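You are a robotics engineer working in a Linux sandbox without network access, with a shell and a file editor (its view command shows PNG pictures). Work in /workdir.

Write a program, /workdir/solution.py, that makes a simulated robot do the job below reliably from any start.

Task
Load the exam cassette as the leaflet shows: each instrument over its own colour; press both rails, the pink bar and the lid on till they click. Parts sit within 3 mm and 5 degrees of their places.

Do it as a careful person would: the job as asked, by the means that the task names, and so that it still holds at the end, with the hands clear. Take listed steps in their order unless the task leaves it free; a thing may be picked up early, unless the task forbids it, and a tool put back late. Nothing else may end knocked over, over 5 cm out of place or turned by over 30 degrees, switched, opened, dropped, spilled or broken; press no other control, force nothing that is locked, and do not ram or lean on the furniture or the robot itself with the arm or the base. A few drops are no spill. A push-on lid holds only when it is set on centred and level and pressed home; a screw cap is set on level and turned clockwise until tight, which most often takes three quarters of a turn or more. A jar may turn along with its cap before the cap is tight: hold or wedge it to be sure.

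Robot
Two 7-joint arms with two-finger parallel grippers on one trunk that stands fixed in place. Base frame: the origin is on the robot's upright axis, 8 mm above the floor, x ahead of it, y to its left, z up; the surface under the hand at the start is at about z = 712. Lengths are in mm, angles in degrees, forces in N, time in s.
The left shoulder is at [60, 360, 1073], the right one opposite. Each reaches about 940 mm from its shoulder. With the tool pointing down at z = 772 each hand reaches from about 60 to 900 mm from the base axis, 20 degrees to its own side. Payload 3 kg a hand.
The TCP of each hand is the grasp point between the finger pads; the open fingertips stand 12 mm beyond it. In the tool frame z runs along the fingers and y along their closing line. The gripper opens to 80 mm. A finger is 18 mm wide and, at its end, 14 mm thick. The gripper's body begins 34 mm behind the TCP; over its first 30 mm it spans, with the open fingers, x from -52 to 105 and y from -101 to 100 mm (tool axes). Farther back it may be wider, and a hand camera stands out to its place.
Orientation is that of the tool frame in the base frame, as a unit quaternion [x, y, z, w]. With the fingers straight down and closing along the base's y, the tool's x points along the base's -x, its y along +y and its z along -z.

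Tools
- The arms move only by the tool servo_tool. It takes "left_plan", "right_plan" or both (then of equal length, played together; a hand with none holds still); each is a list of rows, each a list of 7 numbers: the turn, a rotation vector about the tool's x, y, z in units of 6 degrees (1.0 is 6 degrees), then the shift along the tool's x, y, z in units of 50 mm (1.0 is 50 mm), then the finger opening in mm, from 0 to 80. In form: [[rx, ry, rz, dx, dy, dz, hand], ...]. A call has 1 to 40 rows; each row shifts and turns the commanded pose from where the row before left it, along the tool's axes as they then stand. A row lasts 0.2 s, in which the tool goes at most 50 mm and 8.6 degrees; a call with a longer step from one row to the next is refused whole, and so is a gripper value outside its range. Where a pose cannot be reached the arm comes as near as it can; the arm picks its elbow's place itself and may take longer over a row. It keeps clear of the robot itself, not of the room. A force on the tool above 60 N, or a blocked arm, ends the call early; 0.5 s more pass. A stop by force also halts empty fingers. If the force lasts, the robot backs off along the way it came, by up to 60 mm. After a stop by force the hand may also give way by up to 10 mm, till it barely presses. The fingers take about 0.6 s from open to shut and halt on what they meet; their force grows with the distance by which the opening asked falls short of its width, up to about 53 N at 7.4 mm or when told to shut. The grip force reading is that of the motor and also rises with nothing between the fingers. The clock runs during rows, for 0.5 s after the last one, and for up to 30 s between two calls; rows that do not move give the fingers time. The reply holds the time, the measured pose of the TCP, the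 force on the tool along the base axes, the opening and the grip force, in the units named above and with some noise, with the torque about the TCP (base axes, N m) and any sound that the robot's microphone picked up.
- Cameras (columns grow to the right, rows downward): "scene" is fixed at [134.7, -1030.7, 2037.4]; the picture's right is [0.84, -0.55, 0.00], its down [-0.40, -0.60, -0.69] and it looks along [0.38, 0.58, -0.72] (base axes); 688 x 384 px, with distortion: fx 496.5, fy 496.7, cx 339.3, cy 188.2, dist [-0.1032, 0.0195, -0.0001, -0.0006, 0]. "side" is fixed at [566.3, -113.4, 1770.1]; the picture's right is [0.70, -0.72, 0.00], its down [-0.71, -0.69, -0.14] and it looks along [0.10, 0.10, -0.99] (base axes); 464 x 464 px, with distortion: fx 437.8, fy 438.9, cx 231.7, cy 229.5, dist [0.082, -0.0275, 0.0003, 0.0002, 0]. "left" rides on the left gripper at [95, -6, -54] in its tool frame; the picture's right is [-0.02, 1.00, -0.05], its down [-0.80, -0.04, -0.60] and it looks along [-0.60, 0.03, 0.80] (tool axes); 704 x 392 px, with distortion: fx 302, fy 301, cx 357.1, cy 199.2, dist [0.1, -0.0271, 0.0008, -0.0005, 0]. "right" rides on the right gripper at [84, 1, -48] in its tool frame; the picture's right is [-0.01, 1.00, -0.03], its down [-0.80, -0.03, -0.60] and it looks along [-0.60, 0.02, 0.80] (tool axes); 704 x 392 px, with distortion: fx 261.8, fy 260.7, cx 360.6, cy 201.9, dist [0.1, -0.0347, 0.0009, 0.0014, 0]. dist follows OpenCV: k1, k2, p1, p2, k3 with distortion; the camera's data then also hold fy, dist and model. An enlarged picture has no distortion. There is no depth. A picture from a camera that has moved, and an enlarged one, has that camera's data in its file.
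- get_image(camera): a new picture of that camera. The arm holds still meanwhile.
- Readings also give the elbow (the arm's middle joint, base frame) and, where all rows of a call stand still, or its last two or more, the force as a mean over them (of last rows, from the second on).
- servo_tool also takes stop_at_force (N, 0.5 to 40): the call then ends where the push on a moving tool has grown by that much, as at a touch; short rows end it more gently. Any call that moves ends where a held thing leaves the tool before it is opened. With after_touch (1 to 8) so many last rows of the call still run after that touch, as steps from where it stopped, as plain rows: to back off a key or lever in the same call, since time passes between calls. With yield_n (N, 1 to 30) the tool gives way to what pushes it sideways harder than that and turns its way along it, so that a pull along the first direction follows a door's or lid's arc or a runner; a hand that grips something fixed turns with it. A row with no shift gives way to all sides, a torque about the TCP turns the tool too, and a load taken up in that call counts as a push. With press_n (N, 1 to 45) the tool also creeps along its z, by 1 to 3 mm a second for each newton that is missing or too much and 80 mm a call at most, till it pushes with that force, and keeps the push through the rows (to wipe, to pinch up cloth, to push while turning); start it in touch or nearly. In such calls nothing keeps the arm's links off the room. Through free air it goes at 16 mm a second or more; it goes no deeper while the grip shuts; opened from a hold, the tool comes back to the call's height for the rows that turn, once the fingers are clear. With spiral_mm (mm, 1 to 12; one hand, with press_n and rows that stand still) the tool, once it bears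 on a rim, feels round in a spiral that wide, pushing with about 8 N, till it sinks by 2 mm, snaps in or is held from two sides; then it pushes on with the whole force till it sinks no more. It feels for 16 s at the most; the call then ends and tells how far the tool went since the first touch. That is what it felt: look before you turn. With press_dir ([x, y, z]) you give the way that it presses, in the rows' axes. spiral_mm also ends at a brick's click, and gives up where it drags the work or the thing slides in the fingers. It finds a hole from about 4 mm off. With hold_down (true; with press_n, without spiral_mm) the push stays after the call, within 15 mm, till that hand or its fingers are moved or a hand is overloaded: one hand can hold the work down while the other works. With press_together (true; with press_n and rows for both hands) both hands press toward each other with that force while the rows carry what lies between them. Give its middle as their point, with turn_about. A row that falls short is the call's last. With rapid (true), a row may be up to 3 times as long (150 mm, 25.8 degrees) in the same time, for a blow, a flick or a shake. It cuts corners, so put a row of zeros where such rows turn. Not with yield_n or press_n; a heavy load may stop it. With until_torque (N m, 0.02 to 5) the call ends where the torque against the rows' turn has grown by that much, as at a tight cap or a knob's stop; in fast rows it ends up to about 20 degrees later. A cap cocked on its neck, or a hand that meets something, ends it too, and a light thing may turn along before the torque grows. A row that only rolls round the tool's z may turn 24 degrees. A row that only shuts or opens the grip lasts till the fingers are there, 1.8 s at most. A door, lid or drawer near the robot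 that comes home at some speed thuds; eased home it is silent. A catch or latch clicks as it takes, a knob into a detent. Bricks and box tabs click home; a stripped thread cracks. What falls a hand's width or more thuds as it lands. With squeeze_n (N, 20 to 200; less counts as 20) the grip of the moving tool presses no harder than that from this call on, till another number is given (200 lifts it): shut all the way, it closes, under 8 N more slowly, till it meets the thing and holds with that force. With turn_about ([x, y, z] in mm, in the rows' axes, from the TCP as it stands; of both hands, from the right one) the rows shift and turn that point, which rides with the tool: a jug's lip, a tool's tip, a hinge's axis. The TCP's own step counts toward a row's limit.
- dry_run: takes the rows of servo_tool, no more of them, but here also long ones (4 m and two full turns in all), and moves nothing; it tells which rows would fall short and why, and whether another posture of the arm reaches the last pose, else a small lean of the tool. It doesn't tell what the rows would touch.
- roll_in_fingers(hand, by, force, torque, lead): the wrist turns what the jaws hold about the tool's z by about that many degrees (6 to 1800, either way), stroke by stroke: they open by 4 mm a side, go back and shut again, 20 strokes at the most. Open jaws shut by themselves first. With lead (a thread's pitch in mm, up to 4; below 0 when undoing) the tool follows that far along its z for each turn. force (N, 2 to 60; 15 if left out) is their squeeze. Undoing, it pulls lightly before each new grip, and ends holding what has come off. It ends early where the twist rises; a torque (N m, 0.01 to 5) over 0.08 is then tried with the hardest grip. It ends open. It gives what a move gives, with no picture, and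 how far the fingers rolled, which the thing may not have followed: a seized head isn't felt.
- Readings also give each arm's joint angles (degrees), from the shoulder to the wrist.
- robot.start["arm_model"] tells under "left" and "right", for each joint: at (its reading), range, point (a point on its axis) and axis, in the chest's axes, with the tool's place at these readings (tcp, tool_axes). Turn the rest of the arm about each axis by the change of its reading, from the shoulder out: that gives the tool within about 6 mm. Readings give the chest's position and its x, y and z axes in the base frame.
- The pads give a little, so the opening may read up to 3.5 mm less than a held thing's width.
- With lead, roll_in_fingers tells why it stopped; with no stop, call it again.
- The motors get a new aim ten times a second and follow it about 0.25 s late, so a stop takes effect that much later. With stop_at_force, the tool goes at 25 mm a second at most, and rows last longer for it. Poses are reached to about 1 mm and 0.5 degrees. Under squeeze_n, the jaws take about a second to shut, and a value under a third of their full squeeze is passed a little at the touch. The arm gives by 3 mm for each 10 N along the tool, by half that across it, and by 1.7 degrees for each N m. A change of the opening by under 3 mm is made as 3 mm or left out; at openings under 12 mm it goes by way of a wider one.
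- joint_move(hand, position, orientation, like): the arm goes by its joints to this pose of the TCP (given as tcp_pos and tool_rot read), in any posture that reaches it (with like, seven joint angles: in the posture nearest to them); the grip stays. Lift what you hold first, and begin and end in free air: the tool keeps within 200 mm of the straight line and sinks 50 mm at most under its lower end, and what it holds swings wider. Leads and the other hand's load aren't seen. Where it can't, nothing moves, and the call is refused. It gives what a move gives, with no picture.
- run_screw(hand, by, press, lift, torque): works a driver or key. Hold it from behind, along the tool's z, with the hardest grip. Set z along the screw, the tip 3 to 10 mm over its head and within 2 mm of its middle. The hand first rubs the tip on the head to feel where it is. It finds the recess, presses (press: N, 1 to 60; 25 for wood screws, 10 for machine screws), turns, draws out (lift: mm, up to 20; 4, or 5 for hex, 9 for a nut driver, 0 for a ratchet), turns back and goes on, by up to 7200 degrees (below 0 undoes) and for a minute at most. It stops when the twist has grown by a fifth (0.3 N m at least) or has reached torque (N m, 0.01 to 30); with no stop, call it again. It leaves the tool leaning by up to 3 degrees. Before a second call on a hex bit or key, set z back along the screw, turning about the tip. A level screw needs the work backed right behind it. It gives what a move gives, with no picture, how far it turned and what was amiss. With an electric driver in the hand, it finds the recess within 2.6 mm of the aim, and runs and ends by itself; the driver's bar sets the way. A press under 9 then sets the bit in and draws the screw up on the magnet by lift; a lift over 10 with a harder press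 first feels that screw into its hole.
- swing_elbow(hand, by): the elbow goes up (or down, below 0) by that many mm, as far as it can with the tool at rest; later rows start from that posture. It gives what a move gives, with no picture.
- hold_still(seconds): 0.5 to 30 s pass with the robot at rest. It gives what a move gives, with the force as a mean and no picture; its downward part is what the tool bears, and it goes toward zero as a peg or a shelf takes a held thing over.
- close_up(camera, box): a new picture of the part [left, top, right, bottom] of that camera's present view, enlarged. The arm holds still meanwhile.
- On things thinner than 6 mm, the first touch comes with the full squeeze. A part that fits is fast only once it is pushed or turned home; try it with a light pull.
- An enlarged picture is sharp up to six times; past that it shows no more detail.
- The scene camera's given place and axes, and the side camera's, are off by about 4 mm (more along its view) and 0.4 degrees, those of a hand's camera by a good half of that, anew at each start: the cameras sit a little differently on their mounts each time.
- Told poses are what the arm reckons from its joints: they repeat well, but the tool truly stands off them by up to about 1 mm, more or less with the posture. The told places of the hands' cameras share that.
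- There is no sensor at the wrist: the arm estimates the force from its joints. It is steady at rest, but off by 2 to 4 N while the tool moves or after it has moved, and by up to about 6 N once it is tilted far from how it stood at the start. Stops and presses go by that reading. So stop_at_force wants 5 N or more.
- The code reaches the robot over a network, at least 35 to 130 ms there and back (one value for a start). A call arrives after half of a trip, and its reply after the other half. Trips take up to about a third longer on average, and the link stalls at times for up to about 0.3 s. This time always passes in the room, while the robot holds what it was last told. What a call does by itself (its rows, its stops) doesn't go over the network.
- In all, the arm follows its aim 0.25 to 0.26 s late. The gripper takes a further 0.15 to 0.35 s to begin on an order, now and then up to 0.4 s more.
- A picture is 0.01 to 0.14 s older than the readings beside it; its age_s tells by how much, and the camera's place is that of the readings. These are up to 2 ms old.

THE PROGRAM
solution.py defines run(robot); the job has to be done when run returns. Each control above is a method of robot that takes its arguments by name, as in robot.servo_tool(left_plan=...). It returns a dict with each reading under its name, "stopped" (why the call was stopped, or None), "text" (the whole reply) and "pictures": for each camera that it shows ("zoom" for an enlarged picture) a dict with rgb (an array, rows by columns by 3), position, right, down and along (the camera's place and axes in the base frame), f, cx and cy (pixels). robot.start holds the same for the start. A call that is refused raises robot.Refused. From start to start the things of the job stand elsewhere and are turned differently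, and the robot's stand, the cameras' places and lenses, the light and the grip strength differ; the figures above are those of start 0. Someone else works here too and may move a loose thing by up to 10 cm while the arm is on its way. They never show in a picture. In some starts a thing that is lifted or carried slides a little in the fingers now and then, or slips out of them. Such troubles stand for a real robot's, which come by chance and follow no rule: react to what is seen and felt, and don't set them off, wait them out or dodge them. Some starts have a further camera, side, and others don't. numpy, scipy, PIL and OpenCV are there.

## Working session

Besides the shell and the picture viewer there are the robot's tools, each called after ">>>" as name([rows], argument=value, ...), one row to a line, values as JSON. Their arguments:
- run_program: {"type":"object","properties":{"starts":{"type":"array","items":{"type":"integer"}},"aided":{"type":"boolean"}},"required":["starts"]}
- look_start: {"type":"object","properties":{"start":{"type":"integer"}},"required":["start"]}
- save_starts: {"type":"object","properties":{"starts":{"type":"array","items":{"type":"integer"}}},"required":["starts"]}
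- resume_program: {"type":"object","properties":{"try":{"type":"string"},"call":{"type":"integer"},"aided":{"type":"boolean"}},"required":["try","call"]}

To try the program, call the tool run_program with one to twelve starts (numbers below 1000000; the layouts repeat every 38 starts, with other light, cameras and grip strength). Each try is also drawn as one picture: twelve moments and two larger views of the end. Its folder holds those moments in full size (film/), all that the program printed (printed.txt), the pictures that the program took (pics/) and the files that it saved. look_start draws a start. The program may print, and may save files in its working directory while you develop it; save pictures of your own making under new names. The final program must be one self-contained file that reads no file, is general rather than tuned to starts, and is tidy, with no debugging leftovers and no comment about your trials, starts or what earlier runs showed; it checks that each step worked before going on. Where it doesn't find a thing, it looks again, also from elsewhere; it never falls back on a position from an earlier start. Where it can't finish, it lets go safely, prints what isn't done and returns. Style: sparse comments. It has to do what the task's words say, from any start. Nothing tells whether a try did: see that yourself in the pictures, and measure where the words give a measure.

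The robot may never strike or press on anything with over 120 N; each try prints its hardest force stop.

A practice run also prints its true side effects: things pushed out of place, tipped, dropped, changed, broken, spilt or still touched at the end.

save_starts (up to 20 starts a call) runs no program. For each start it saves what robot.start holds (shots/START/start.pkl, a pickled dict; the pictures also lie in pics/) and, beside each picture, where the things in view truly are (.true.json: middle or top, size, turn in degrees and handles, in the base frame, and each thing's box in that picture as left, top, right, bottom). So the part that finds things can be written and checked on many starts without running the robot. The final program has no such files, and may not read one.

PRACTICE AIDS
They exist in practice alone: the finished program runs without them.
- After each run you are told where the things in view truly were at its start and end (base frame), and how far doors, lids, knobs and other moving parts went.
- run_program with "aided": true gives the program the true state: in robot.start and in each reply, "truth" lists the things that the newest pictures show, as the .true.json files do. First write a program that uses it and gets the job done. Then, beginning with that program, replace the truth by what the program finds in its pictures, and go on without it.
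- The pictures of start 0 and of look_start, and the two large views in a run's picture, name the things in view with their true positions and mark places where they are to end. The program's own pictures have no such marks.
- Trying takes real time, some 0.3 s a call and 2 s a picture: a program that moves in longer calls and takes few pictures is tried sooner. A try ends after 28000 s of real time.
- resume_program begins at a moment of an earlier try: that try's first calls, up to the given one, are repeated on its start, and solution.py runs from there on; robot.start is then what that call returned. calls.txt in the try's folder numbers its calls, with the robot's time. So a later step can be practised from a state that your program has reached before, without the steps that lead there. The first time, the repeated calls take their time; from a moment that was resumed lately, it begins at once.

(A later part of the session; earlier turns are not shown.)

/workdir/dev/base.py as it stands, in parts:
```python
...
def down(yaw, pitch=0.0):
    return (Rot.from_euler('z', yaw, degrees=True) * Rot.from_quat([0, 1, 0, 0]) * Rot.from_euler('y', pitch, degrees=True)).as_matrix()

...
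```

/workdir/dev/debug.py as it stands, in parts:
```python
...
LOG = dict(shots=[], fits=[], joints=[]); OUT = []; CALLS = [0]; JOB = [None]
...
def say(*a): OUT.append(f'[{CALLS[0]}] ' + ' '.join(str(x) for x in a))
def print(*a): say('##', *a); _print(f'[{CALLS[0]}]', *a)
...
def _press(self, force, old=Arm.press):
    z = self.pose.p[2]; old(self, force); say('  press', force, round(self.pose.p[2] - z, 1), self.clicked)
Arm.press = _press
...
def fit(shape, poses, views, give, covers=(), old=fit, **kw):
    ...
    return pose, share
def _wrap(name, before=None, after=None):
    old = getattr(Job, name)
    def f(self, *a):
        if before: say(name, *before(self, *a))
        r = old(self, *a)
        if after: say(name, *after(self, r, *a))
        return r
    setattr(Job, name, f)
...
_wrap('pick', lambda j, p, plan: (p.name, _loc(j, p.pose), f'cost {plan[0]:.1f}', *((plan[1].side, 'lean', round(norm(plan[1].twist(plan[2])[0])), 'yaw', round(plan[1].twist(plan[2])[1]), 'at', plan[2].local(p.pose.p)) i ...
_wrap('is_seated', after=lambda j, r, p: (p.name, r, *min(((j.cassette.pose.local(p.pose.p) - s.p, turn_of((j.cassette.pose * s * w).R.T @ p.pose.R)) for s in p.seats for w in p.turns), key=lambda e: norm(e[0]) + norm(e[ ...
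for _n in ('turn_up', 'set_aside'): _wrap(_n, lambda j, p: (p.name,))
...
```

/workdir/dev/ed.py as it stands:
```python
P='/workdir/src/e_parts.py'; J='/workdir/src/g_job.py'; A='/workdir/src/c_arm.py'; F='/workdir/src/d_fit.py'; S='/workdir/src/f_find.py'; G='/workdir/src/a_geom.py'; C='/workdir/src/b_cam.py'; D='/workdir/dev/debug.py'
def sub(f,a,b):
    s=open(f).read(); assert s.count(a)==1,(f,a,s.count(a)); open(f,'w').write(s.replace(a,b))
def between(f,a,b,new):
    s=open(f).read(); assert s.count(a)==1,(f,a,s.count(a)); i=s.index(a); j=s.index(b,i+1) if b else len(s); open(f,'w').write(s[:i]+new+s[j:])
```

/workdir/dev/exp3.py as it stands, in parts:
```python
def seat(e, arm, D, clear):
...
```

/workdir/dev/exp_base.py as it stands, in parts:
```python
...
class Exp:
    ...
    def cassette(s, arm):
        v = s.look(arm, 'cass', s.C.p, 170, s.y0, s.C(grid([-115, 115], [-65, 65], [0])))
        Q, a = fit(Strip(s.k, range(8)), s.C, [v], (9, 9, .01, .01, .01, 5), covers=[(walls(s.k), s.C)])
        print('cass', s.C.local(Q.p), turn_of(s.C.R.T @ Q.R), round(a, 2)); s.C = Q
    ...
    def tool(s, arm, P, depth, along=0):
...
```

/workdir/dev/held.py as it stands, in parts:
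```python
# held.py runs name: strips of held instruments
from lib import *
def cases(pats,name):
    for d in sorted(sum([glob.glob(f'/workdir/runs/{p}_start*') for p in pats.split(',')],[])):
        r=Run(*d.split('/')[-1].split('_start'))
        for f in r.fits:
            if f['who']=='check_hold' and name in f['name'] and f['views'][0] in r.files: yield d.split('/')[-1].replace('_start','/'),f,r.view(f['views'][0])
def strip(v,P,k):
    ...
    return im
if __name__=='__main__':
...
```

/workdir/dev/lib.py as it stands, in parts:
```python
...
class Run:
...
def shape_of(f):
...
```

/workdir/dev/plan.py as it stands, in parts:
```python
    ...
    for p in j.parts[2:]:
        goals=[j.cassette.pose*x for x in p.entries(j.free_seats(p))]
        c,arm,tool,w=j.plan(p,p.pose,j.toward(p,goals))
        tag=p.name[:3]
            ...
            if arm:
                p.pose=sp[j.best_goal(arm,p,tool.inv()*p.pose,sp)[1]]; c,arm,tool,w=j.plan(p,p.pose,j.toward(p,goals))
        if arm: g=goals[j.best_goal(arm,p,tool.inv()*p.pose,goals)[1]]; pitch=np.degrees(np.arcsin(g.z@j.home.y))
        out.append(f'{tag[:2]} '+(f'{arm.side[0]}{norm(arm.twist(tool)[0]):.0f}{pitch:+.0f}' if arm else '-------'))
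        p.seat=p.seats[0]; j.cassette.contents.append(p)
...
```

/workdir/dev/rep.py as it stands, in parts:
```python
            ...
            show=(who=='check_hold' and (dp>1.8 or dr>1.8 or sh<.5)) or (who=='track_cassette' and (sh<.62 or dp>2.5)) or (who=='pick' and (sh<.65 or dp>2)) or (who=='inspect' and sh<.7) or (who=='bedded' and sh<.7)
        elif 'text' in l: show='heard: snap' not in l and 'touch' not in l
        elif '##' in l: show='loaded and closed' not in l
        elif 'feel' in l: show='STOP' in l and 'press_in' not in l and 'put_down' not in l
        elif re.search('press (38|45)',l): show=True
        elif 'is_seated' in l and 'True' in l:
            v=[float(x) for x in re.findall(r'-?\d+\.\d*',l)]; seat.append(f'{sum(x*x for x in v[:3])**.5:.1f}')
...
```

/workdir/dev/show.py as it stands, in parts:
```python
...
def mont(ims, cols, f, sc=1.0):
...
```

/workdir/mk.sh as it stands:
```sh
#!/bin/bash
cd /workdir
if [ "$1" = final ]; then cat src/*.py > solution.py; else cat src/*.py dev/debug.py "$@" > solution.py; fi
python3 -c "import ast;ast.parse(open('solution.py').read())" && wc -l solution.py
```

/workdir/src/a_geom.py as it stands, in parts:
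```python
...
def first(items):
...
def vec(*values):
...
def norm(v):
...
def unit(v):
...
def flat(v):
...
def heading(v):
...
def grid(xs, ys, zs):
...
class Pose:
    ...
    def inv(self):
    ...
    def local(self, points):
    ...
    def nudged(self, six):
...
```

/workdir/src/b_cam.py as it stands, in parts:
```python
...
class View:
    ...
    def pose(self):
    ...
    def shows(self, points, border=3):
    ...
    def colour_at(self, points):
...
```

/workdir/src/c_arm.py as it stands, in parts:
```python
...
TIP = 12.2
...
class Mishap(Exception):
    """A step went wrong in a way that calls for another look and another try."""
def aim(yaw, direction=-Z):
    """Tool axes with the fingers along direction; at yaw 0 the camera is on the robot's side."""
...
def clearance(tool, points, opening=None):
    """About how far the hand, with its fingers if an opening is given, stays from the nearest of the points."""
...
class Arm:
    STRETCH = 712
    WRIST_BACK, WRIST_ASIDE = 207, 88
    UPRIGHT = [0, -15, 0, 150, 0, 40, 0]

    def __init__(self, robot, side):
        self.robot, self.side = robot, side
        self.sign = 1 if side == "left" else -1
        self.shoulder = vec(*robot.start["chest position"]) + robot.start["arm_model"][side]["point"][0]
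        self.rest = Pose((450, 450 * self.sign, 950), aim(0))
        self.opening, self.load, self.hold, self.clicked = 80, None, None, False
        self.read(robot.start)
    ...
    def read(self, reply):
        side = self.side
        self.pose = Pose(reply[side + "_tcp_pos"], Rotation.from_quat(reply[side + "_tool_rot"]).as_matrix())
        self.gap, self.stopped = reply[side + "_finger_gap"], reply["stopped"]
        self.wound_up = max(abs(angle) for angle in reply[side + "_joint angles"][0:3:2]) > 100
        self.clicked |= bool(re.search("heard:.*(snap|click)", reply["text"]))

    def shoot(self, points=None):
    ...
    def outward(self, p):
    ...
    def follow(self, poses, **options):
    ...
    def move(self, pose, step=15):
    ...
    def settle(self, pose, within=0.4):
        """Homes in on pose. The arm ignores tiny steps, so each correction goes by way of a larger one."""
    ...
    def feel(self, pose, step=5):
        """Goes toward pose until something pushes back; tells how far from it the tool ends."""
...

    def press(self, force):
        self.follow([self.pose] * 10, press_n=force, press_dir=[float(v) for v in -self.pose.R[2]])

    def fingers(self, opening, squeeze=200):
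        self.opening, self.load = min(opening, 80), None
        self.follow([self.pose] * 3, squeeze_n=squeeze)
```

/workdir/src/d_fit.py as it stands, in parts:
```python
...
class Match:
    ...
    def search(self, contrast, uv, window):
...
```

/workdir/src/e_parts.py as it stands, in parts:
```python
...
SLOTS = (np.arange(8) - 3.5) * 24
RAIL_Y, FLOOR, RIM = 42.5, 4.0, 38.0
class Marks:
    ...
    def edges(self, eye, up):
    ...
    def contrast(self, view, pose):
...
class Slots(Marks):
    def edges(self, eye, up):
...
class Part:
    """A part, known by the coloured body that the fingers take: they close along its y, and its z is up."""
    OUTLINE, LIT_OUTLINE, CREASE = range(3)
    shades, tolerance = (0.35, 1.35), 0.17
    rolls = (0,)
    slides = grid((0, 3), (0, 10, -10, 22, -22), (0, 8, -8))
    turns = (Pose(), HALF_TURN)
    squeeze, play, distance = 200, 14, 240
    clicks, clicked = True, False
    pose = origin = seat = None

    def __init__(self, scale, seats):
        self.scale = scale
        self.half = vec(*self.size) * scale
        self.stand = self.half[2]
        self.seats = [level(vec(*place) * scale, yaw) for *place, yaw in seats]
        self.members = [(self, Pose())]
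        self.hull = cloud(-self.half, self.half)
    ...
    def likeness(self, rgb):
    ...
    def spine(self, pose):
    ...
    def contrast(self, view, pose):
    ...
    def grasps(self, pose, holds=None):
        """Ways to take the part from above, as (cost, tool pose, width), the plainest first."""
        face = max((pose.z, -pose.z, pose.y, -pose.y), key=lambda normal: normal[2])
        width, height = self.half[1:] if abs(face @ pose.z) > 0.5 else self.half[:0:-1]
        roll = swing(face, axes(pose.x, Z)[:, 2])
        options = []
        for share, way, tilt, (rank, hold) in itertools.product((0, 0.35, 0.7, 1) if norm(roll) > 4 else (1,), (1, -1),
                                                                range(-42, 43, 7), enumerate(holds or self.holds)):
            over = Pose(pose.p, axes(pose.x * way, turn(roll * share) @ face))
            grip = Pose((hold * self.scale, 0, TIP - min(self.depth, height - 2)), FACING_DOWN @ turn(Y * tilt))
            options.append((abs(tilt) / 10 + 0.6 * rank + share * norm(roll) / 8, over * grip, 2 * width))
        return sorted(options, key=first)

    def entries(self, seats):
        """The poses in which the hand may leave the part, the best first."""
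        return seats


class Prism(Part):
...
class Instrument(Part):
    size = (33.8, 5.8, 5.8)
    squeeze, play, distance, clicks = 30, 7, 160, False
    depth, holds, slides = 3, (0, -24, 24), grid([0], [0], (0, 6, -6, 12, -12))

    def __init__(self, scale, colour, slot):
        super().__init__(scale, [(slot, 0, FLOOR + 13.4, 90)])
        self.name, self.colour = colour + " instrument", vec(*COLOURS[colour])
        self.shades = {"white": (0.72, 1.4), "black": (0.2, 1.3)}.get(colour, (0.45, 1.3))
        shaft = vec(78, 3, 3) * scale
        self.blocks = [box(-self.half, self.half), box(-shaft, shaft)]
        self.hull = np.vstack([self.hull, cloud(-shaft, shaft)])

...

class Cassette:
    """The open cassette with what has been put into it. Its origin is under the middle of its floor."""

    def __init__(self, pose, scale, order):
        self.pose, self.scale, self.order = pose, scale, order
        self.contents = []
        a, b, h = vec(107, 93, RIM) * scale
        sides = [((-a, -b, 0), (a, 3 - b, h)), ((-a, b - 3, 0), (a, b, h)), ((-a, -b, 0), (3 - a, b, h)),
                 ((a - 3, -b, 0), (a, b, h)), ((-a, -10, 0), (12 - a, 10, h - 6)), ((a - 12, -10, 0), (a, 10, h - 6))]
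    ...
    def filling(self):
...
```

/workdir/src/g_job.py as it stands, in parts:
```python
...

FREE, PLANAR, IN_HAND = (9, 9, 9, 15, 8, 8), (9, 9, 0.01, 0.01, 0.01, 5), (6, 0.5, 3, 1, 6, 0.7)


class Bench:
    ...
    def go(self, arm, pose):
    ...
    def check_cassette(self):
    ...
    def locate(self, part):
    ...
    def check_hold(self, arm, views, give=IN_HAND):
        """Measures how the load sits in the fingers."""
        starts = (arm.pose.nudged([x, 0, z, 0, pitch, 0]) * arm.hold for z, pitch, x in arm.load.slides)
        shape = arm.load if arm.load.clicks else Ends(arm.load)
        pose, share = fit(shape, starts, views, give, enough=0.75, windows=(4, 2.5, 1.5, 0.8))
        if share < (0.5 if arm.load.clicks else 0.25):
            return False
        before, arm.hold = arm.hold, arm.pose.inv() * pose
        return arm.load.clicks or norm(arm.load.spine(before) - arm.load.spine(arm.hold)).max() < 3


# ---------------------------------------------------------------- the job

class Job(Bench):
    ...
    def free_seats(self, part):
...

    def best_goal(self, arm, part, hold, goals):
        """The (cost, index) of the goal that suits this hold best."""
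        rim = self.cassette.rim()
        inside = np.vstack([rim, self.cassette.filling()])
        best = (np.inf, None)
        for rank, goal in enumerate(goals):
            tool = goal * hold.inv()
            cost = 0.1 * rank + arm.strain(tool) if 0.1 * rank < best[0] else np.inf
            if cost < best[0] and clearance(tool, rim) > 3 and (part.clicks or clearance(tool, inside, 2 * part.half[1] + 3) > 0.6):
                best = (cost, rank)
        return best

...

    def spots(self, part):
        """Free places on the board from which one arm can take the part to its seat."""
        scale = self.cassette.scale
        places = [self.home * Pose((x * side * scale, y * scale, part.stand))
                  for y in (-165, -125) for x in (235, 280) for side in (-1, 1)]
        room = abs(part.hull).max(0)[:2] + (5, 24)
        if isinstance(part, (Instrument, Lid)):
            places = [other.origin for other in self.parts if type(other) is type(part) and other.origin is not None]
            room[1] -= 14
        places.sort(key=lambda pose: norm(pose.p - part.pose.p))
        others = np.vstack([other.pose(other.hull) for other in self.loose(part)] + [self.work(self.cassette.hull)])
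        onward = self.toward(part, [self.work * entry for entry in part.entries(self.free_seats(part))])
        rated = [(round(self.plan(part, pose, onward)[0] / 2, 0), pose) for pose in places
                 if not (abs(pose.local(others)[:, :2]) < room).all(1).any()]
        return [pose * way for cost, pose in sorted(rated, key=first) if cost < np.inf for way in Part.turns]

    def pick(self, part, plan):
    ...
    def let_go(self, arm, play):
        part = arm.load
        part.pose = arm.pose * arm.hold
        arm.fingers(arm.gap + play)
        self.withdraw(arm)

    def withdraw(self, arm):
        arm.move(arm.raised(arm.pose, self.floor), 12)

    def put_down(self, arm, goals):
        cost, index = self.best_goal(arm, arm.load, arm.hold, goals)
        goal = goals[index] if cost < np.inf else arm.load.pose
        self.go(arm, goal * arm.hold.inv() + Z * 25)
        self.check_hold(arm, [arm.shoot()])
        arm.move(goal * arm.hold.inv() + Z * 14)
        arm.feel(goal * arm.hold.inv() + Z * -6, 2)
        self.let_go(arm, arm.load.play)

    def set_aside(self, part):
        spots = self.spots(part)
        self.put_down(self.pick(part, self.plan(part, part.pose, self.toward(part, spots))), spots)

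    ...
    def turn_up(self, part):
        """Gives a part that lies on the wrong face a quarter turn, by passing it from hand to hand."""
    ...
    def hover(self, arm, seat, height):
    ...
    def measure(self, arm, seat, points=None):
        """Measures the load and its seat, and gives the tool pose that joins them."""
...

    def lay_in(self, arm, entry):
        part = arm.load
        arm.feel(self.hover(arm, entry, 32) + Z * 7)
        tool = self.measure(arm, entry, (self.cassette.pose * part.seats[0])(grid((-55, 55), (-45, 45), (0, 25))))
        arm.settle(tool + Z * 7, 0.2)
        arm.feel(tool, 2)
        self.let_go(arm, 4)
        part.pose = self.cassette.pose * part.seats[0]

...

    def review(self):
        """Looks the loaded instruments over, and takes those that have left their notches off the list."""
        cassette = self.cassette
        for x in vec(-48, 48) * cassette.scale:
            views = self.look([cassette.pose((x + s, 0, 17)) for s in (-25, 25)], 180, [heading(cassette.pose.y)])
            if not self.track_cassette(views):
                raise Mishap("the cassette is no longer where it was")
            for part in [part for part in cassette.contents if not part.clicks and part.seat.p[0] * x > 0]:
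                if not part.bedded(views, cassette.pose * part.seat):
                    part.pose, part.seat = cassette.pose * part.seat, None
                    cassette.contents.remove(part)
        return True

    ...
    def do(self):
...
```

View /workdir/out/a.png

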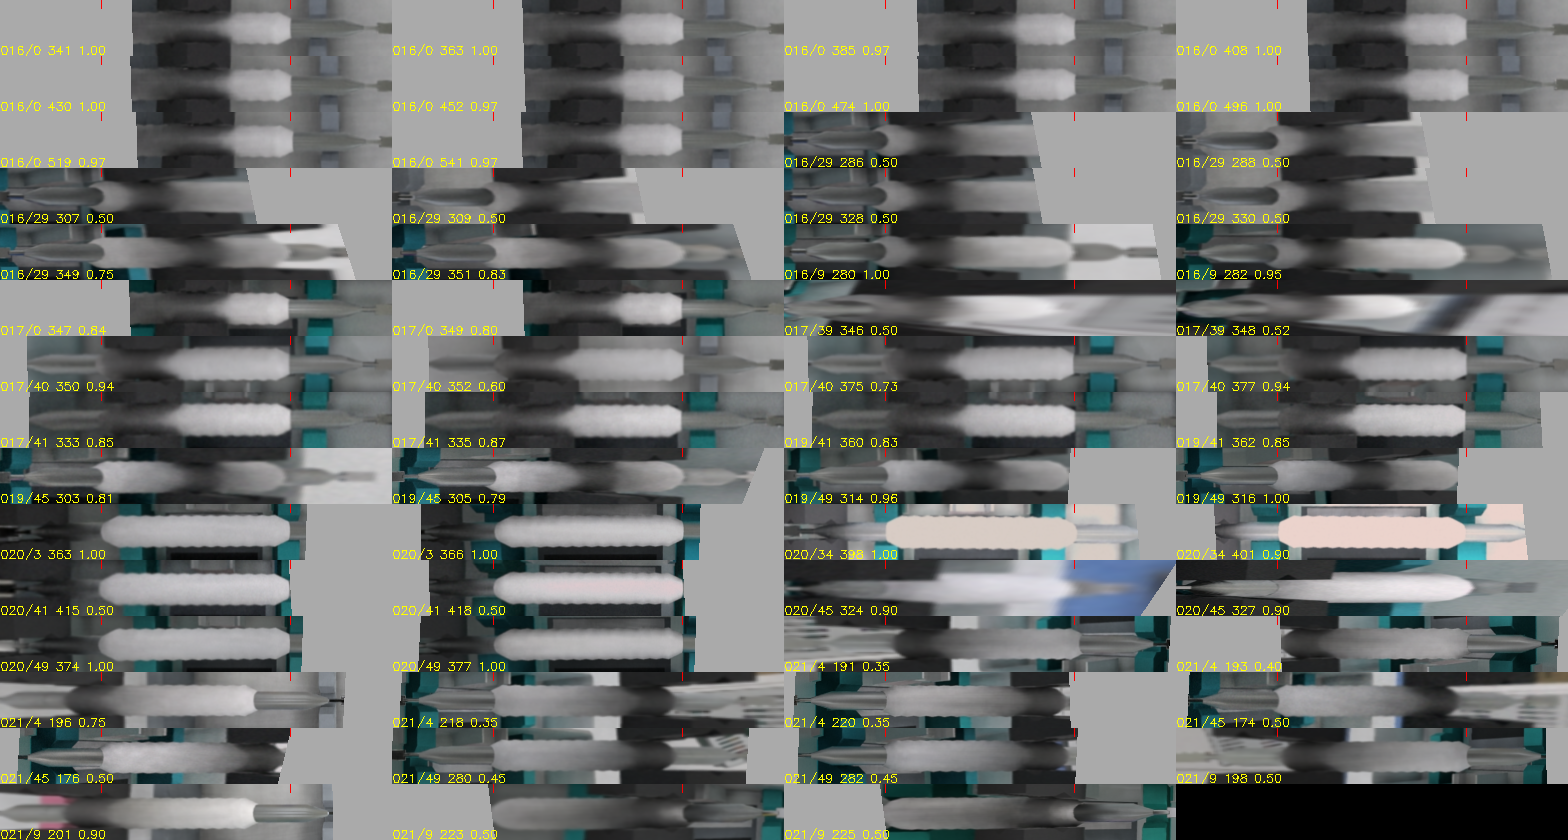

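```bash
cd /workdir/dev; export OMP_NUM_THREADS=1; python3 - <<'E'
from ed import *
sub(P,'''
    def entries(self, seats):
        """The poses in which the hand may leave the part, the best first."""
        return seats
''','')
sub(P,"squeeze, play, distance = 200, 14, 240","squeeze, play, distance, drop = 200, 14, 240, 0")
sub(P,"    depth, holds, slides = 3, (0, -24, 24), grid([0], [0], (0, 6, -6, 12, -12))","    depth, holds = 3, (0, 16, -16)")
sub(P,"        shaft = vec(78, 3, 3) * scale","        self.drop = 24 if abs(slot) == SLOTS[-1] else 8\n        shaft = vec(78, 3, 3) * scale")
between(P,"    def entries(self, seats):","class Cassette:",'''    def slide(self, views, pose):
        """How far along its axis from pose the views show the handle's ends, and how clearly they do."""
        shifts, steps = np.arange(-16, 16.1, 0.25), []
        for view in views:
            rows = self.edges(pose.local(view.pose.p), Z)
            rows = rows[abs(rows[:, 6]) > 0.5]
            inner, outer = (pose((rows[:, :3] + rows[:, 6:9] * s)[:, None] + shifts[:, None] * X) for s in (-1, 1))
            step = self.contrast(view, pose)(view.colour_at(inner), view.colour_at(outer), rows[:, 9].astype(int), True)
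            steps.append(step * (view.shows(inner) & view.shows(outer)))
        clearness = np.convolve(np.vstack(steps).mean(0), np.ones(7) / 7, "same") * (1 - (shifts / 30) ** 2)
        return shifts[clearness.argmax()], clearness.max()

    def bedded(self, views, seat):
        """The instrument's pose, if the views show bare metal in both its notches and its handle between them."""
        necks = np.array([view.colour_at(seat(grid((-46, -43, -40, 40, 43, 46), [0], [2]) * self.scale)) for view in views])
        metal = (necks[..., 0] > 0.65 * necks[..., 1]).reshape(-1, 3).sum(1).min() >= 2
        coloured = min(np.median(self.likeness(view.colour_at(self.spine(seat)))) for view in views) > 0.1
        shift, clearness = self.slide(views, seat)
        return seat + seat.x * shift if metal and coloured and clearness > 0.03 and abs(shift) < 3.2 else None


''')
E
cat > slide.py <<'E'
from held import *
ims=[]; st={}
for tag,f,v in cases(sys.argv[1],'instrument'):
    p=shape_of(f); P=Pose(*f['starts'][0]); s,c=p.slide([v],P); st.setdefault(p.name,[]).append((s,c))
    if abs(s)>1.5 or c<.04:
        im=strip(v,P,f['k']); cv2.putText(im,f"{tag} {v.n} {s} {c:.2f} h{P.local(v.tool.p)[0]:.0f}",(0,54),0,.4,(255,255,0)); ims.append(im)
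for n,a in st.items(): a=np.array(a); print(n,len(a),np.percentile(a[:,0],[10,50,90]),np.percentile(a[:,1],[0,10,50]).round(2))
mont(ims,4,'/workdir/out/a.png',1); st={}
for d in sorted(sum([glob.glob(f'/workdir/runs/{p}_start*') for p in sys.argv[1].split(',')],[])):
    r=Run(*d.split('/')[-1].split('_start'))
    for f in r.fits:
        if f['who']=='bedded':
            p=shape_of(f); P=Pose(*f['starts'][0]); s,c=p.slide([r.view(n) for n in f['views']],P); old=P.local(f['pose'][0])[0] if f['pose'] else 99
            if f['share']>.6: st.setdefault(p.name,[]).append((s-old,c))
            if abs(s-old)>1: print(d[-11:],f['views'],p.name,s,round(c,2),round(old,1),f['share'])
for n,a in st.items(): a=np.array(a); print(n,len(a),np.percentile(a[:,0],[10,50,90]).round(1),np.percentile(a[:,1],[0,10,50]).round(2))
E
cd ..; rm out/a.png; python3 dev/slide.py '01[679],02[01]' | tail -40
```

```text
red instrument 40 [-0.75   0.     0.525] [0.13 0.17 0.3 ]
orange instrument 40 [-0.5    0.     0.525] [0.08 0.18 0.3 ]
yellow instrument 32 [-0.725 -0.125  0.75 ] [0.13 0.14 0.24]
green instrument 32 [-0.75  0.    0.5 ] [0.09 0.12 0.23]
blue instrument 30 [-1.    0.    0.75] [0.14 0.18 0.23]
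purple instrument 30 [-0.75  -0.125  0.525] [0.07 0.08 0.13]
black instrument 30 [-0.525  0.     1.125] [0.18 0.21 0.29]
white instrument 59 [-0.8  0.   2.1] [0.02 0.05 0.11]
red instrument 26 [-0.1 -0.   0.1] [0.28 0.3  0.36]
orange instrument 26 [-0.2 -0.   0.1] [0.21 0.25 0.3 ]
yellow instrument 22 [-0.1 -0.   0.1] [0.2  0.22 0.26]
green instrument 21 [-0.1  0.   0.1] [0.16 0.18 0.21]
blue instrument 21 [-0.1 -0.1  0.1] [0.21 0.21 0.26]
purple instrument 21 [-0.1  0.   0.1] [0.14 0.16 0.17]
black instrument 21 [-0.1  0.   0.1] [0.3  0.33 0.38]
white instrument 22 [-0.   0.1  0.2] [0.13 0.16 0.18]
```

View /workdir/out/a.png

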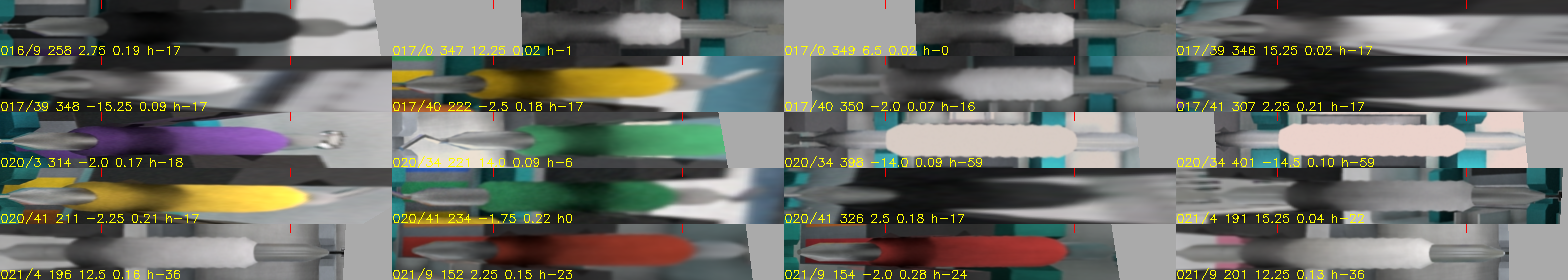

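```bash
cd /workdir/dev; export OMP_NUM_THREADS=1; python3 - <<'E'
from ed import *
between(P,"        shifts, steps = np.arange(-16","    def bedded",'''        cue = unit(self.colour - (self.colour.mean() if np.ptp(self.colour) > 0.1 else 0.6))
        shifts, steps, weights = np.arange(-18, 18.1, 0.25), [], []
        for view in views:
            eye = pose.local(view.pose.p)
            rows = self.edges(eye, Z)
            rows = rows[abs(rows[:, 6]) > 0.5]
            inner, outer = (pose((rows[:, :3] + rows[:, 6:9] * s)[:, None] + shifts[:, None] * X) for s in (-1, 1))
            steps.append((view.colour_at(inner) - view.colour_at(outer)) @ cue * (view.shows(inner) & view.shows(outer)))
            weights.append((1 - unit(rows[:, :3] - eye)[:, 0] ** 2) ** 2)
        step = np.average(np.vstack(steps), 0, np.concatenate(weights))
        clearness = np.convolve(step, np.ones(7) / 7, "same") * (1 - (shifts / 28) ** 2)
        return shifts[clearness.argmax()], clearness.max()

''')
E
cd ..; rm out/a.png; python3 dev/slide.py '01[679],02[01]' | tail -40; grep -n -A3 "check_hold green" runs/020_start34/trace.txt | cut -c1-150 | head -12
```

```text
red instrument 40 [-0.525  0.     0.5  ] [0.09 0.16 0.34]
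orange instrument 40 [-0.5   0.    0.75] [0.14 0.28 0.43]
yellow instrument 32 [-0.5   0.    0.75] [0.22 0.25 0.4 ]
green instrument 32 [-0.725  0.     0.5  ] [0.13 0.15 0.22]
blue instrument 30 [-0.55  0.    0.75] [0.14 0.19 0.29]
purple instrument 30 [-0.5   0.    0.75] [0.07 0.08 0.17]
black instrument 30 [-0.5    0.25   1.325] [0.28 0.33 0.45]
white instrument 59 [-0.75  0.    0.75] [0.04 0.24 0.53]
red instrument 26 [-0.1 -0.   0.1] [0.23 0.25 0.29]
orange instrument 26 [-0.2  0.   0.1] [0.26 0.3  0.34]
yellow instrument 22 [-0.1  0.1  0.2] [0.31 0.35 0.37]
green instrument 21 [-0.1  0.   0.1] [0.13 0.15 0.17]
blue instrument 21 [-0.1 -0.   0.1] [0.21 0.22 0.25]
purple instrument 21 [-0.1  0.   0.1] [0.13 0.15 0.17]
black instrument 21 [-0.1 -0.   0.1] [0.45 0.48 0.53]
white instrument 22 [-0.2  0.   0.1] [0.36 0.37 0.43]
146:[218]   fit check_hold green instrument [218] 0.55 x5 [-11.7   0.   -1.4] [ 0.   0.5 -0. ]
147-[218] ## Trying again: the green instrument sits badly in the fingers.
148:[221]   fit check_hold green instrument [221] 0.55 x5 [-0.3 -0.  -0.2] [ 0. -0. -0.]
149-[223]   feel left put_down 6.6 STOP [-0.1  1.   6.7]
150-[223] let_go green instrument [-372.4  -14.7   14.4] yaw 90 tilt 0
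151-[224]   fingers left 17.2 17.2 [ 1.1  0.1 -0.2] [-0.2  0.6  0.1]
--
160:[243]   fit check_hold green instrument [243] 0.50 x5 [ 0.2 -0.   0.1] [-0.   0.3  0. ]
161-[243]   fit track_cassette cassette [243] 0.89 x1 [-0.5  0.3 -0. ] [-0. -0. -0.]
162-[245]   feel left lay_in 0.2  [0.5 0.3 0.2]
163:[246]   fit check_hold green instrument [246] 0.90 x1 [0.1 0.  0.2] [ 0.  -0.7 -0. ]
164-[246]   fit track_cassette cassette [246] 0.91 x1 [-0.3  0.1  0. ] [-0. -0. -0.]
```

View /workdir/out/a.png

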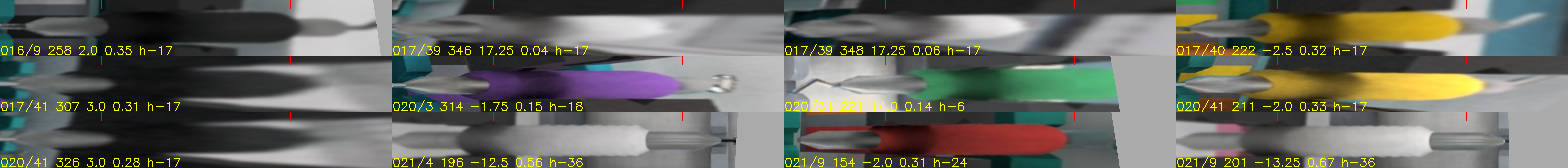

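```bash
cd /workdir/dev; export OMP_NUM_THREADS=1; python3 - <<'E'
from ed import *
sub(P,'''        return shifts[clearness.argmax()], clearness.max()
''','''        shift = shifts[clearness.argmax()]
        return shift * (1 if abs(shift) > 3.5 else min(1, 2.5 * np.max(weights))), clearness.max()
''')
sub(P,"clearness > 0.03 and abs(shift) < 3.2","clearness > 0.05 and abs(shift) < 3.2")
sub(P,"options.append((abs(tilt) / 10 +","options.append((max(tilt / 10, -tilt / 6) +")
sub(P,"    clicks, clicked = True, False\n","    clicks, clicked, presses = True, False, 0\n")
between(J,"        starts = (arm.pose.nudged([x, 0, z, 0, pitch, 0])","# ---------------------------------------------------------------- the job",'''        part = arm.load
        if isinstance(part, Instrument):
            shift, clearness = part.slide(views, arm.pose * arm.hold)
            shift *= clearness > 0.07
            arm.hold += arm.hold.x * shift
            return abs(shift) <= 3.5
        starts = (arm.pose.nudged([x, 0, z, 0, pitch, 0]) * arm.hold for z, pitch, x in SLIDES)
        pose, share = fit(part, starts, views, give, enough=0.75, windows=(4, 2.5, 1.5, 0.8))
        if share > 0.5:
            arm.hold = arm.pose.inv() * pose
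        return share > 0.5


''')
sub(P,"    slides = grid((0, 3), (0, 10, -10, 22, -22), (0, 8, -8))\n","")
sub(J,"(6, 0.5, 3, 1, 6, 0.7)\n","(6, 0.5, 3, 1, 6, 0.7)\nSLIDES = grid((0, 4), (0, 10, -10, 22, -22), (0, 8, -8))\n")
between(J,"    def best_goal(self","    def spots(self",'''    def best_goal(self, arm, hold, goals):
        """The (cost, index) of the goal that suits this hold best."""
        rim = self.cassette.rim()
        costs = []
        for rank, goal in enumerate(goals):
            tool = goal * hold.inv()
            strain = arm.strain(tool)
            costs.append(strain + 0.1 * rank if strain < np.inf and clearance(tool, rim) > 3 else np.inf)
        return min(zip(costs, itertools.count()), default=(np.inf, None))

    def toward(self, goals):
        return lambda arm, hold: self.best_goal(arm, hold, goals)[0]

''')
sub(J,"onward = self.toward(part, [self.work * entry for entry in part.entries(self.free_seats(part))])","onward = self.toward([self.work * seat + Z * part.drop for seat in self.free_seats(part)])")
sub(J,"cost, index = self.best_goal(arm, arm.load, arm.hold, goals)","cost, index = self.best_goal(arm, arm.hold, goals)")
sub(J,"self.toward(part, spots)","self.toward(spots)")
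between(J,"    def lay_in(self","    def review(self",'''    def lay_in(self, arm, seat):
        """Lowers an instrument over its notches as far as there is room for the fingers."""
        part = arm.load
        tool = self.hover(arm, seat, 40)
        around = np.vstack([self.cassette.rim(), self.cassette.filling()])
        height = next((h for h in range(34, 0, -1) if clearance(tool + Z * (h - 1), around, arm.gap + 4) < 0.8), 1)
        arm.feel(tool + Z * height)
        height = (arm.pose.p - tool.p)[2] + 1.5 if arm.stopped else height
        tool = self.measure(arm, seat, (self.cassette.pose * seat)(grid((-55, 55), (-45, 45), (0, height))))
        arm.settle(tool + Z * height, 0.15)
        self.let_go(arm, 4)
        part.pose = self.cassette.pose * seat

    def set_on(self, arm, seat):
        """Sets a part on its seat, with no more of a push than the grip can bear."""
        part = arm.load
        entry = max(RIM * part.scale - seat.p[2] + part.stand, 0) + 4
        for aside in (0, 0, 1, -1):
            tool = self.hover(arm, seat, entry + 8) + self.cassette.pose.x * aside
            arm.settle(tool + Z * entry)
            if entry > 25 and arm.feel(tool + Z * 11) < 2:
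                arm.settle(tool + Z * 11)
            if not arm.stopped and arm.feel(tool + Z * -3, 2) < 7:
                if not arm.clicked:
                    arm.press(12)
                arm.press(2)
                arm.move(arm.pose + Z * 0.8)
                self.let_go(arm, 10)
                part.clicked, part.presses = arm.clicked, 0
                return
        raise Mishap(f"the {part.name} does not go on")

    def press_home(self, part):
        """Presses on the middle of the part with the shut fingers until it clicks."""
        top, rim = part.pose(Z * part.half[2]), self.cassette.rim()
        options = []
        for arm, yaw, lean in itertools.product(self.arms, (0, 180), (0, 0.1, 0.2)):
            tool = Pose(top, aim(heading(part.pose.x) + yaw, arm.outward(top) * lean - Z)) * Pose(-Z * TIP)
            options.append((arm.strain(tool) + 20 * lean + (arm is not self.busy), arm, tool))
        strain, arm, tool = min(options, key=first)
        if strain == np.inf:
            raise Mishap(f"the {part.name} is out of reach")
        arm.opening, arm.clicked = 0, False
        self.go(arm, tool + Z * 20)
        if arm.feel(tool + Z * -5, 2) < 9:
            for force in (12, 22, 32, 39, 45, 53):
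                if not arm.clicked:
                    arm.press(force)
            arm.press(2)
        self.withdraw(arm)
        part.clicked, part.presses = arm.clicked, part.presses + 1

    def seat_under(self, part):
        """The free seat on which the part lies, if there is one."""
        pose = self.cassette.pose.inv() * part.pose
        return next((seat for seat in self.free_seats(part) if norm(flat(pose.p - seat.p)) < 2.8 and pose.p[2] - seat.p[2] < 4.5
                     and pose.x @ seat.x > 0.9975 and pose.z[2] > 0.99), None)

    def install(self, part):
        """Takes the part one step toward its seat; tells whether it is seen to be there."""
        self.locate(part)
        seat = self.seat_under(part)
        if seat:
            raised = self.cassette.pose.local(part.pose.p)[2] - seat.p[2]
            if not part.clicks or (part.clicked or part.presses > 1) and raised < 1.8:
                part.seat = seat
                self.cassette.contents.append(part)
                return True
            if part.presses < 2:
                self.press_home(part)
                return False
        if part.pose.z[2] < 0.7:
            self.turn_up(part)
            return False
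        if isinstance(part, Lid) and not seat:
            self.check_cassette()
        seats = self.free_seats(part)
        goals = [self.cassette.pose * seat + Z * part.drop for seat in seats]
        plan = self.plan(part, part.pose, self.toward(goals))
        if plan[0] == np.inf:
            self.set_aside(part)
            return False
        arm = self.pick(part, plan)
        seat = seats[self.best_goal(arm, plan[2].inv() * part.pose, goals)[1]]
        if isinstance(part, Lid):
            self.floor = self.home.p[2] + RIM + 37
        (self.set_on if part.clicks else self.lay_in)(arm, seat)
        return False

''')
sub(J,"top, rim = part.pose(Z * part.half[2]), self.cassette.rim()","top = part.pose(Z * part.half[2])")
sub(A,'''        self.clicked |= bool(re.search("heard:.*(snap|click)", reply["text"]))
''','''        for sound in re.findall("snap|click|pop", "".join(re.findall("heard:.*", reply["text"]))):
            self.clicked = sound != "pop"
''')
between(A,"    def press(self, force):","    def fingers",'''    def press(self, force):
        """Pushes down. The arm bends outward under load, so the push is aimed inward to come out straight."""
        way = unit(-Z - 0.3 * self.outward(self.pose.p))
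        if force > self.STRONGEST_PRESS:
            self.follow([self.pose + way * (force - self.STRONGEST_PRESS) * self.GIVE * t for t in (0.3, 0.6, 1, 1, 1, 1)])
        else:
            self.follow([self.pose] * 10, press_n=force, press_dir=(way @ self.pose.R).tolist())

''')
sub(A,"    UPRIGHT =","    STRONGEST_PRESS, GIVE = 45, 0.3\n    UPRIGHT =")
sub(D,"_wrap('is_seated', after=lambda j, r, p: (p.name, r,","_wrap('seat_under', after=lambda j, r, p: (p.name, bool(r),")
sub(D,"round(self.pose.p[2] - z, 1), self.clicked)","round(self.pose.p[2] - z, 1), self.clicked, LOG['joints'][-1][-1])")
sub(D,"def _wrap(name","def _slide(self, views, pose, old=Instrument.slide):\n    r = old(self, views, pose); who = sys._getframe(1).f_code.co_name; say('  slide', who, self.name, [v.n for v in views], f'{r[0]:.1f} {r[1]:.2f}')\n    LOG['fits'].append(dict(who=who, name=self.name, views=[v.n for v in views], share=r[1], starts=[(pose.p, pose.R)], pose=(pose.p + pose.x * r[0], pose.R), k=self.scale, covers=[])); return r\nInstrument.slide = _slide\ndef _wrap(name")
R='/workdir/dev/rep.py'
s=open(R).read().replace('is_seated','seat_under').replace("'press_in' not in l","'set_on' not in l and 'press_home' not in l").replace("press (38|45)","press 53").replace("        elif 'text' in l:","        elif ' slide ' in l: show=abs(float(l.split()[-2]))>2 or float(l.split()[-1])<.08\n        elif 'text' in l:").replace("and 'touch' not in l","and 'touch' not in l and not re.search(r\"\\['stops so far[^']*'\\]\",l)"); open(R,'w').write(s)
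Q='/workdir/dev/plan.py'
s=open(Q).read().replace("x for x in p.entries(j.free_seats(p))","x+Z*p.drop for x in j.free_seats(p)").replace('toward(p,','toward(').replace('best_goal(arm,p,','best_goal(arm,').replace("{pitch:+.0f}","{\"v\" if tool.x[2]<-.05 else \" \"}"); open(Q,'w').write(s)
E
cd ..; ./mk.sh; python3 dev/plan.py 0 3 20 29 34
```

```text
1520 solution.py
 0 [831. -22.] 14 re l0  or l0  ye l0  gr l0  bl l0  pu l14  bl l21  wh l35  pi l0  li r42 
 3 [ 808. -156.] -2 re l7v or l0  ye l21  gr l7v bl l21  pu l28  bl l35  wh l35  pi r0  li r0 
20 [ 783. -276.] -4 re r0  or r21  ye r0  gr r35  bl r14  pu r0  bl r35  wh r7  pi r0  li r0 
29 [ 760. -276.] -6 re r0  or l14  ye r0  gr r28  bl r14  pu r0  BL r35  wh r7  pi r0  li r0 
34 [843. -94.] 9 re l0  or l0  ye l14  gr l14  bl l21  pu l28  bl l35  WH r42  pi r0  li r35 
```

>>> run_program(starts=[49,20,34,40], aided=true)

```text
start 49: the program ran to its end; ended at 660 s after 411 calls; force stops 0; side effects: none; picture: runs/024_start49/film.png
truly, at the start (base frame, mm): mouth mirror middle [777.0, 207.0, 741.0], turned -92.0 degrees; sickle explorer middle [770.0, 300.0, 741.0], turned -92.0 degrees; pocket gauge middle [764.0, 146.0, 741.0], turned -92.0 degrees; gum curette middle [771.0, 331.0, 741.0], turned -92.0 degrees; spoon excavator middle [768.0, 269.0, 741.0], turned -92.0 degrees; amalgam packer middle [765.0, 176.0, 741.0], turned -92.0 degrees; liner applicator middle [772.0, 362.0, 741.0], turned -92.0 degrees; composite paddle middle [767.0, 238.0, 741.0], turned -92.0 degrees; notched rail middle [615.0, -249.0, 737.0], turned 88.0 degrees; notched rail middle [660.0, -250.0, 737.0], turned -92.0 degrees; hold-down bar middle [551.0, 34.0, 726.0], turned -91.0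 degrees; slotted cassette lid middle [793.0, -255.0, 741.0], turned -92.0 degrees; exam cassette middle [773.0, -1.0, 746.0], turned -92.0 degrees; cassette set-up board middle [750.0, 0.0, 733.0], turned -92.0 degrees
truly, at the end (base frame, mm): mouth mirror middle [786.0, 77.0, 744.0], turned -92.0 degrees; sickle explorer middle [774.0, 55.0, 744.0], turned -91.0 degrees; pocket gauge middle [774.0, 33.0, 744.0], turned -92.0 degrees; gum curette middle [774.0, 10.0, 744.0], turned -91.0 degrees; spoon excavator middle [772.0, -12.0, 744.0], turned -92.0 degrees; amalgam packer middle [771.0, -35.0, 744.0], turned -91.0 degrees; liner applicator middle [770.0, -57.0, 744.0], turned -92.0 degrees; composite paddle middle [771.0, -79.0, 744.0], turned -92.0 degrees; notched rail middle [812.0, -2.0, 741.0], turned 88.0 degrees; notched rail middle [732.0, 0.0, 741.0], turned -92.0 degrees; hold-down bar middle [772.0, -1.0, 756.0], turned -92.0 degrees; slotted cassette lid middle [772.0, -1.0, 770.0], turned -92.0 degrees
[409] The cassette is loaded and closed.

start 20: the program ran to its end; ended at 709 s after 417 calls; force stops 0; side effects: none; picture: runs/024_start20/film.png
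truly, at the start (base frame, mm): mouth mirror middle [795.0, -71.0, 735.0], turned -94.0 degrees; sickle explorer middle [792.0, 21.0, 735.0], turned -94.0 degrees; pocket gauge middle [780.0, -131.0, 735.0], turned -94.0 degrees; gum curette middle [796.0, 82.0, 735.0], turned 86.0 degrees; spoon excavator middle [789.0, -10.0, 735.0], turned -94.0 degrees; amalgam packer middle [782.0, -101.0, 735.0], turned -94.0 degrees; liner applicator middle [794.0, 51.0, 735.0], turned 86.0 degrees; composite paddle middle [787.0, -40.0, 735.0], turned -94.0 degrees; notched rail middle [602.0, -518.0, 731.0], turned -94.0 degrees; notched rail middle [661.0, -517.0, 731.0], turned -94.0 degrees; hold-down bar middle [578.0, -171.0, 720.0], turned -86.0 degrees; slotted cassette lid middle [792.0, -527.0, 735.0], turned -94.0 degrees; cassette set-up board middle [760.0, -275.0, 728.0], turned -94.0 degrees; exam cassette middle [783.0, -276.0, 740.0], turned -94.0 degrees
truly, at the end (base frame, mm): mouth mirror middle [799.0, -201.0, 739.0], turned -94.0 degrees; sickle explorer middle [786.0, -221.0, 739.0], turned 86.0 degrees; pocket gauge middle [784.0, -243.0, 739.0], turned -94.0 degrees; gum curette middle [783.0, -266.0, 739.0], turned -94.0 degrees; spoon excavator middle [782.0, -288.0, 739.0], turned 86.0 degrees; amalgam packer middle [780.0, -310.0, 739.0], turned -94.0 degrees; liner applicator middle [778.0, -332.0, 739.0], turned -94.0 degrees; composite paddle middle [777.0, -354.0, 739.0], turned 86.0 degrees; notched rail middle [821.0, -280.0, 735.0], turned -94.0 degrees; notched rail middle [743.0, -274.0, 735.0], turned -94.0 degrees; hold-down bar middle [782.0, -277.0, 750.0], turned -94.0 degrees; slotted cassette lid middle [782.0, -277.0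, 764.0], turned -94.0 degrees; cassette set-up board middle [760.0, -275.0, 728.0], turned -94.0 degrees; exam cassette middle [782.0, -277.0, 740.0], turned -94.0 degrees
[415] The cassette is loaded and closed.

start 34: the program ran to its end; ended at 917 s after 504 calls; force stops 0; side effects: none; picture: runs/024_start34/film.png
truly, at the start (base frame, mm): mouth mirror middle [806.0, 117.0, 742.0], turned -81.0 degrees; sickle explorer middle [781.0, 209.0, 742.0], turned -81.0 degrees; pocket gauge middle [805.0, 52.0, 742.0], turned -81.0 degrees; gum curette middle [771.0, 271.0, 742.0], turned 99.0 degrees; spoon excavator middle [785.0, 177.0, 742.0], turned -81.0 degrees; amalgam packer middle [800.0, 84.0, 742.0], turned -81.0 degrees; liner applicator middle [776.0, 240.0, 742.0], turned 99.0 degrees; composite paddle middle [790.0, 146.0, 742.0], turned -81.0 degrees; notched rail middle [732.0, -374.0, 738.0], turned 99.0 degrees; notched rail middle [778.0, -367.0, 738.0], turned -81.0 degrees; hold-down bar middle [664.0, -64.0, 735.0], turned 96.0 degrees; slotted cassette lid middle [912.0, -345.0, 743.0], turned -81.0 degrees; cassette set-up board middle [819.0, -98.0, 735.0], turned -81.0 degrees; exam cassette middle [843.0, -94.0, 748.0], turned -81.0 degrees
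truly, at the end (base frame, mm): mouth mirror middle [841.0, -8.0, 746.0], turned -81.0 degrees; sickle explorer middle [833.0, -32.0, 746.0], turned -81.0 degrees; pocket gauge middle [837.0, -55.0, 746.0], turned -81.0 degrees; gum curette middle [841.0, -78.0, 746.0], turned -81.0 degrees; spoon excavator middle [845.0, -101.0, 746.0], turned -81.0 degrees; amalgam packer middle [848.0, -123.0, 746.0], turned -81.0 degrees; liner applicator middle [851.0, -146.0, 746.0], turned 99.0 degrees; composite paddle middle [855.0, -169.0, 746.0], turned -81.0 degrees; notched rail middle [802.0, -95.0, 742.0], turned 99.0 degrees; notched rail middle [883.0, -82.0, 742.0], turned -81.0 degrees; hold-down bar middle [843.0, -89.0, 758.0], turned 99.0 degrees; slotted cassette lid middle [843.0, -89.0, 773.0], turned -81.0 degrees
[502] The cassette is loaded and closed.

start 40: the program ran to its end; ended at 833 s after 462 calls; force stops 0; side effects: none; picture: runs/024_start40/film.png
truly, at the start (base frame, mm): mouth mirror middle [793.0, 73.0, 737.0], turned -86.0 degrees; sickle explorer middle [776.0, 165.0, 737.0], turned -86.0 degrees; pocket gauge middle [787.0, 11.0, 737.0], turned -86.0 degrees; gum curette middle [771.0, 227.0, 737.0], turned 94.0 degrees; spoon excavator middle [778.0, 134.0, 737.0], turned -86.0 degrees; amalgam packer middle [785.0, 42.0, 737.0], turned -86.0 degrees; liner applicator middle [774.0, 196.0, 737.0], turned 94.0 degrees; composite paddle middle [780.0, 103.0, 737.0], turned -86.0 degrees; notched rail middle [668.0, -409.0, 734.0], turned 92.0 degrees; notched rail middle [634.0, -419.0, 723.0], turned -83.0 degrees; hold-down bar middle [587.0, -59.0, 723.0], turned 90.0 degrees; slotted cassette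 lid middle [858.0, -384.0, 738.0], turned -86.0 degrees; cassette set-up board middle [788.0, -136.0, 730.0], turned -86.0 degrees; exam cassette middle [812.0, -134.0, 743.0], turned -86.0 degrees
truly, at the end (base frame, mm): mouth mirror middle [818.0, -54.0, 741.0], turned -86.0 degrees; sickle explorer middle [808.0, -77.0, 741.0], turned -86.0 degrees; pocket gauge middle [811.0, -99.0, 741.0], turned -86.0 degrees; gum curette middle [812.0, -121.0, 741.0], turned -86.0 degrees; spoon excavator middle [814.0, -144.0, 741.0], turned -86.0 degrees; amalgam packer middle [816.0, -166.0, 741.0], turned 94.0 degrees; liner applicator middle [817.0, -188.0, 741.0], turned 94.0 degrees; composite paddle middle [819.0, -211.0, 741.0], turned 94.0 degrees; notched rail middle [774.0, -135.0, 738.0], turned 94.0 degrees; notched rail middle [853.0, -130.0, 738.0], turned 94.0 degrees; hold-down bar middle [814.0, -132.0, 753.0], turned 94.0 degrees; slotted cassette lid middle [814.0, -132.0, 767.0], turned -86.0 degrees
[460] The cassette is loaded and closed.
```

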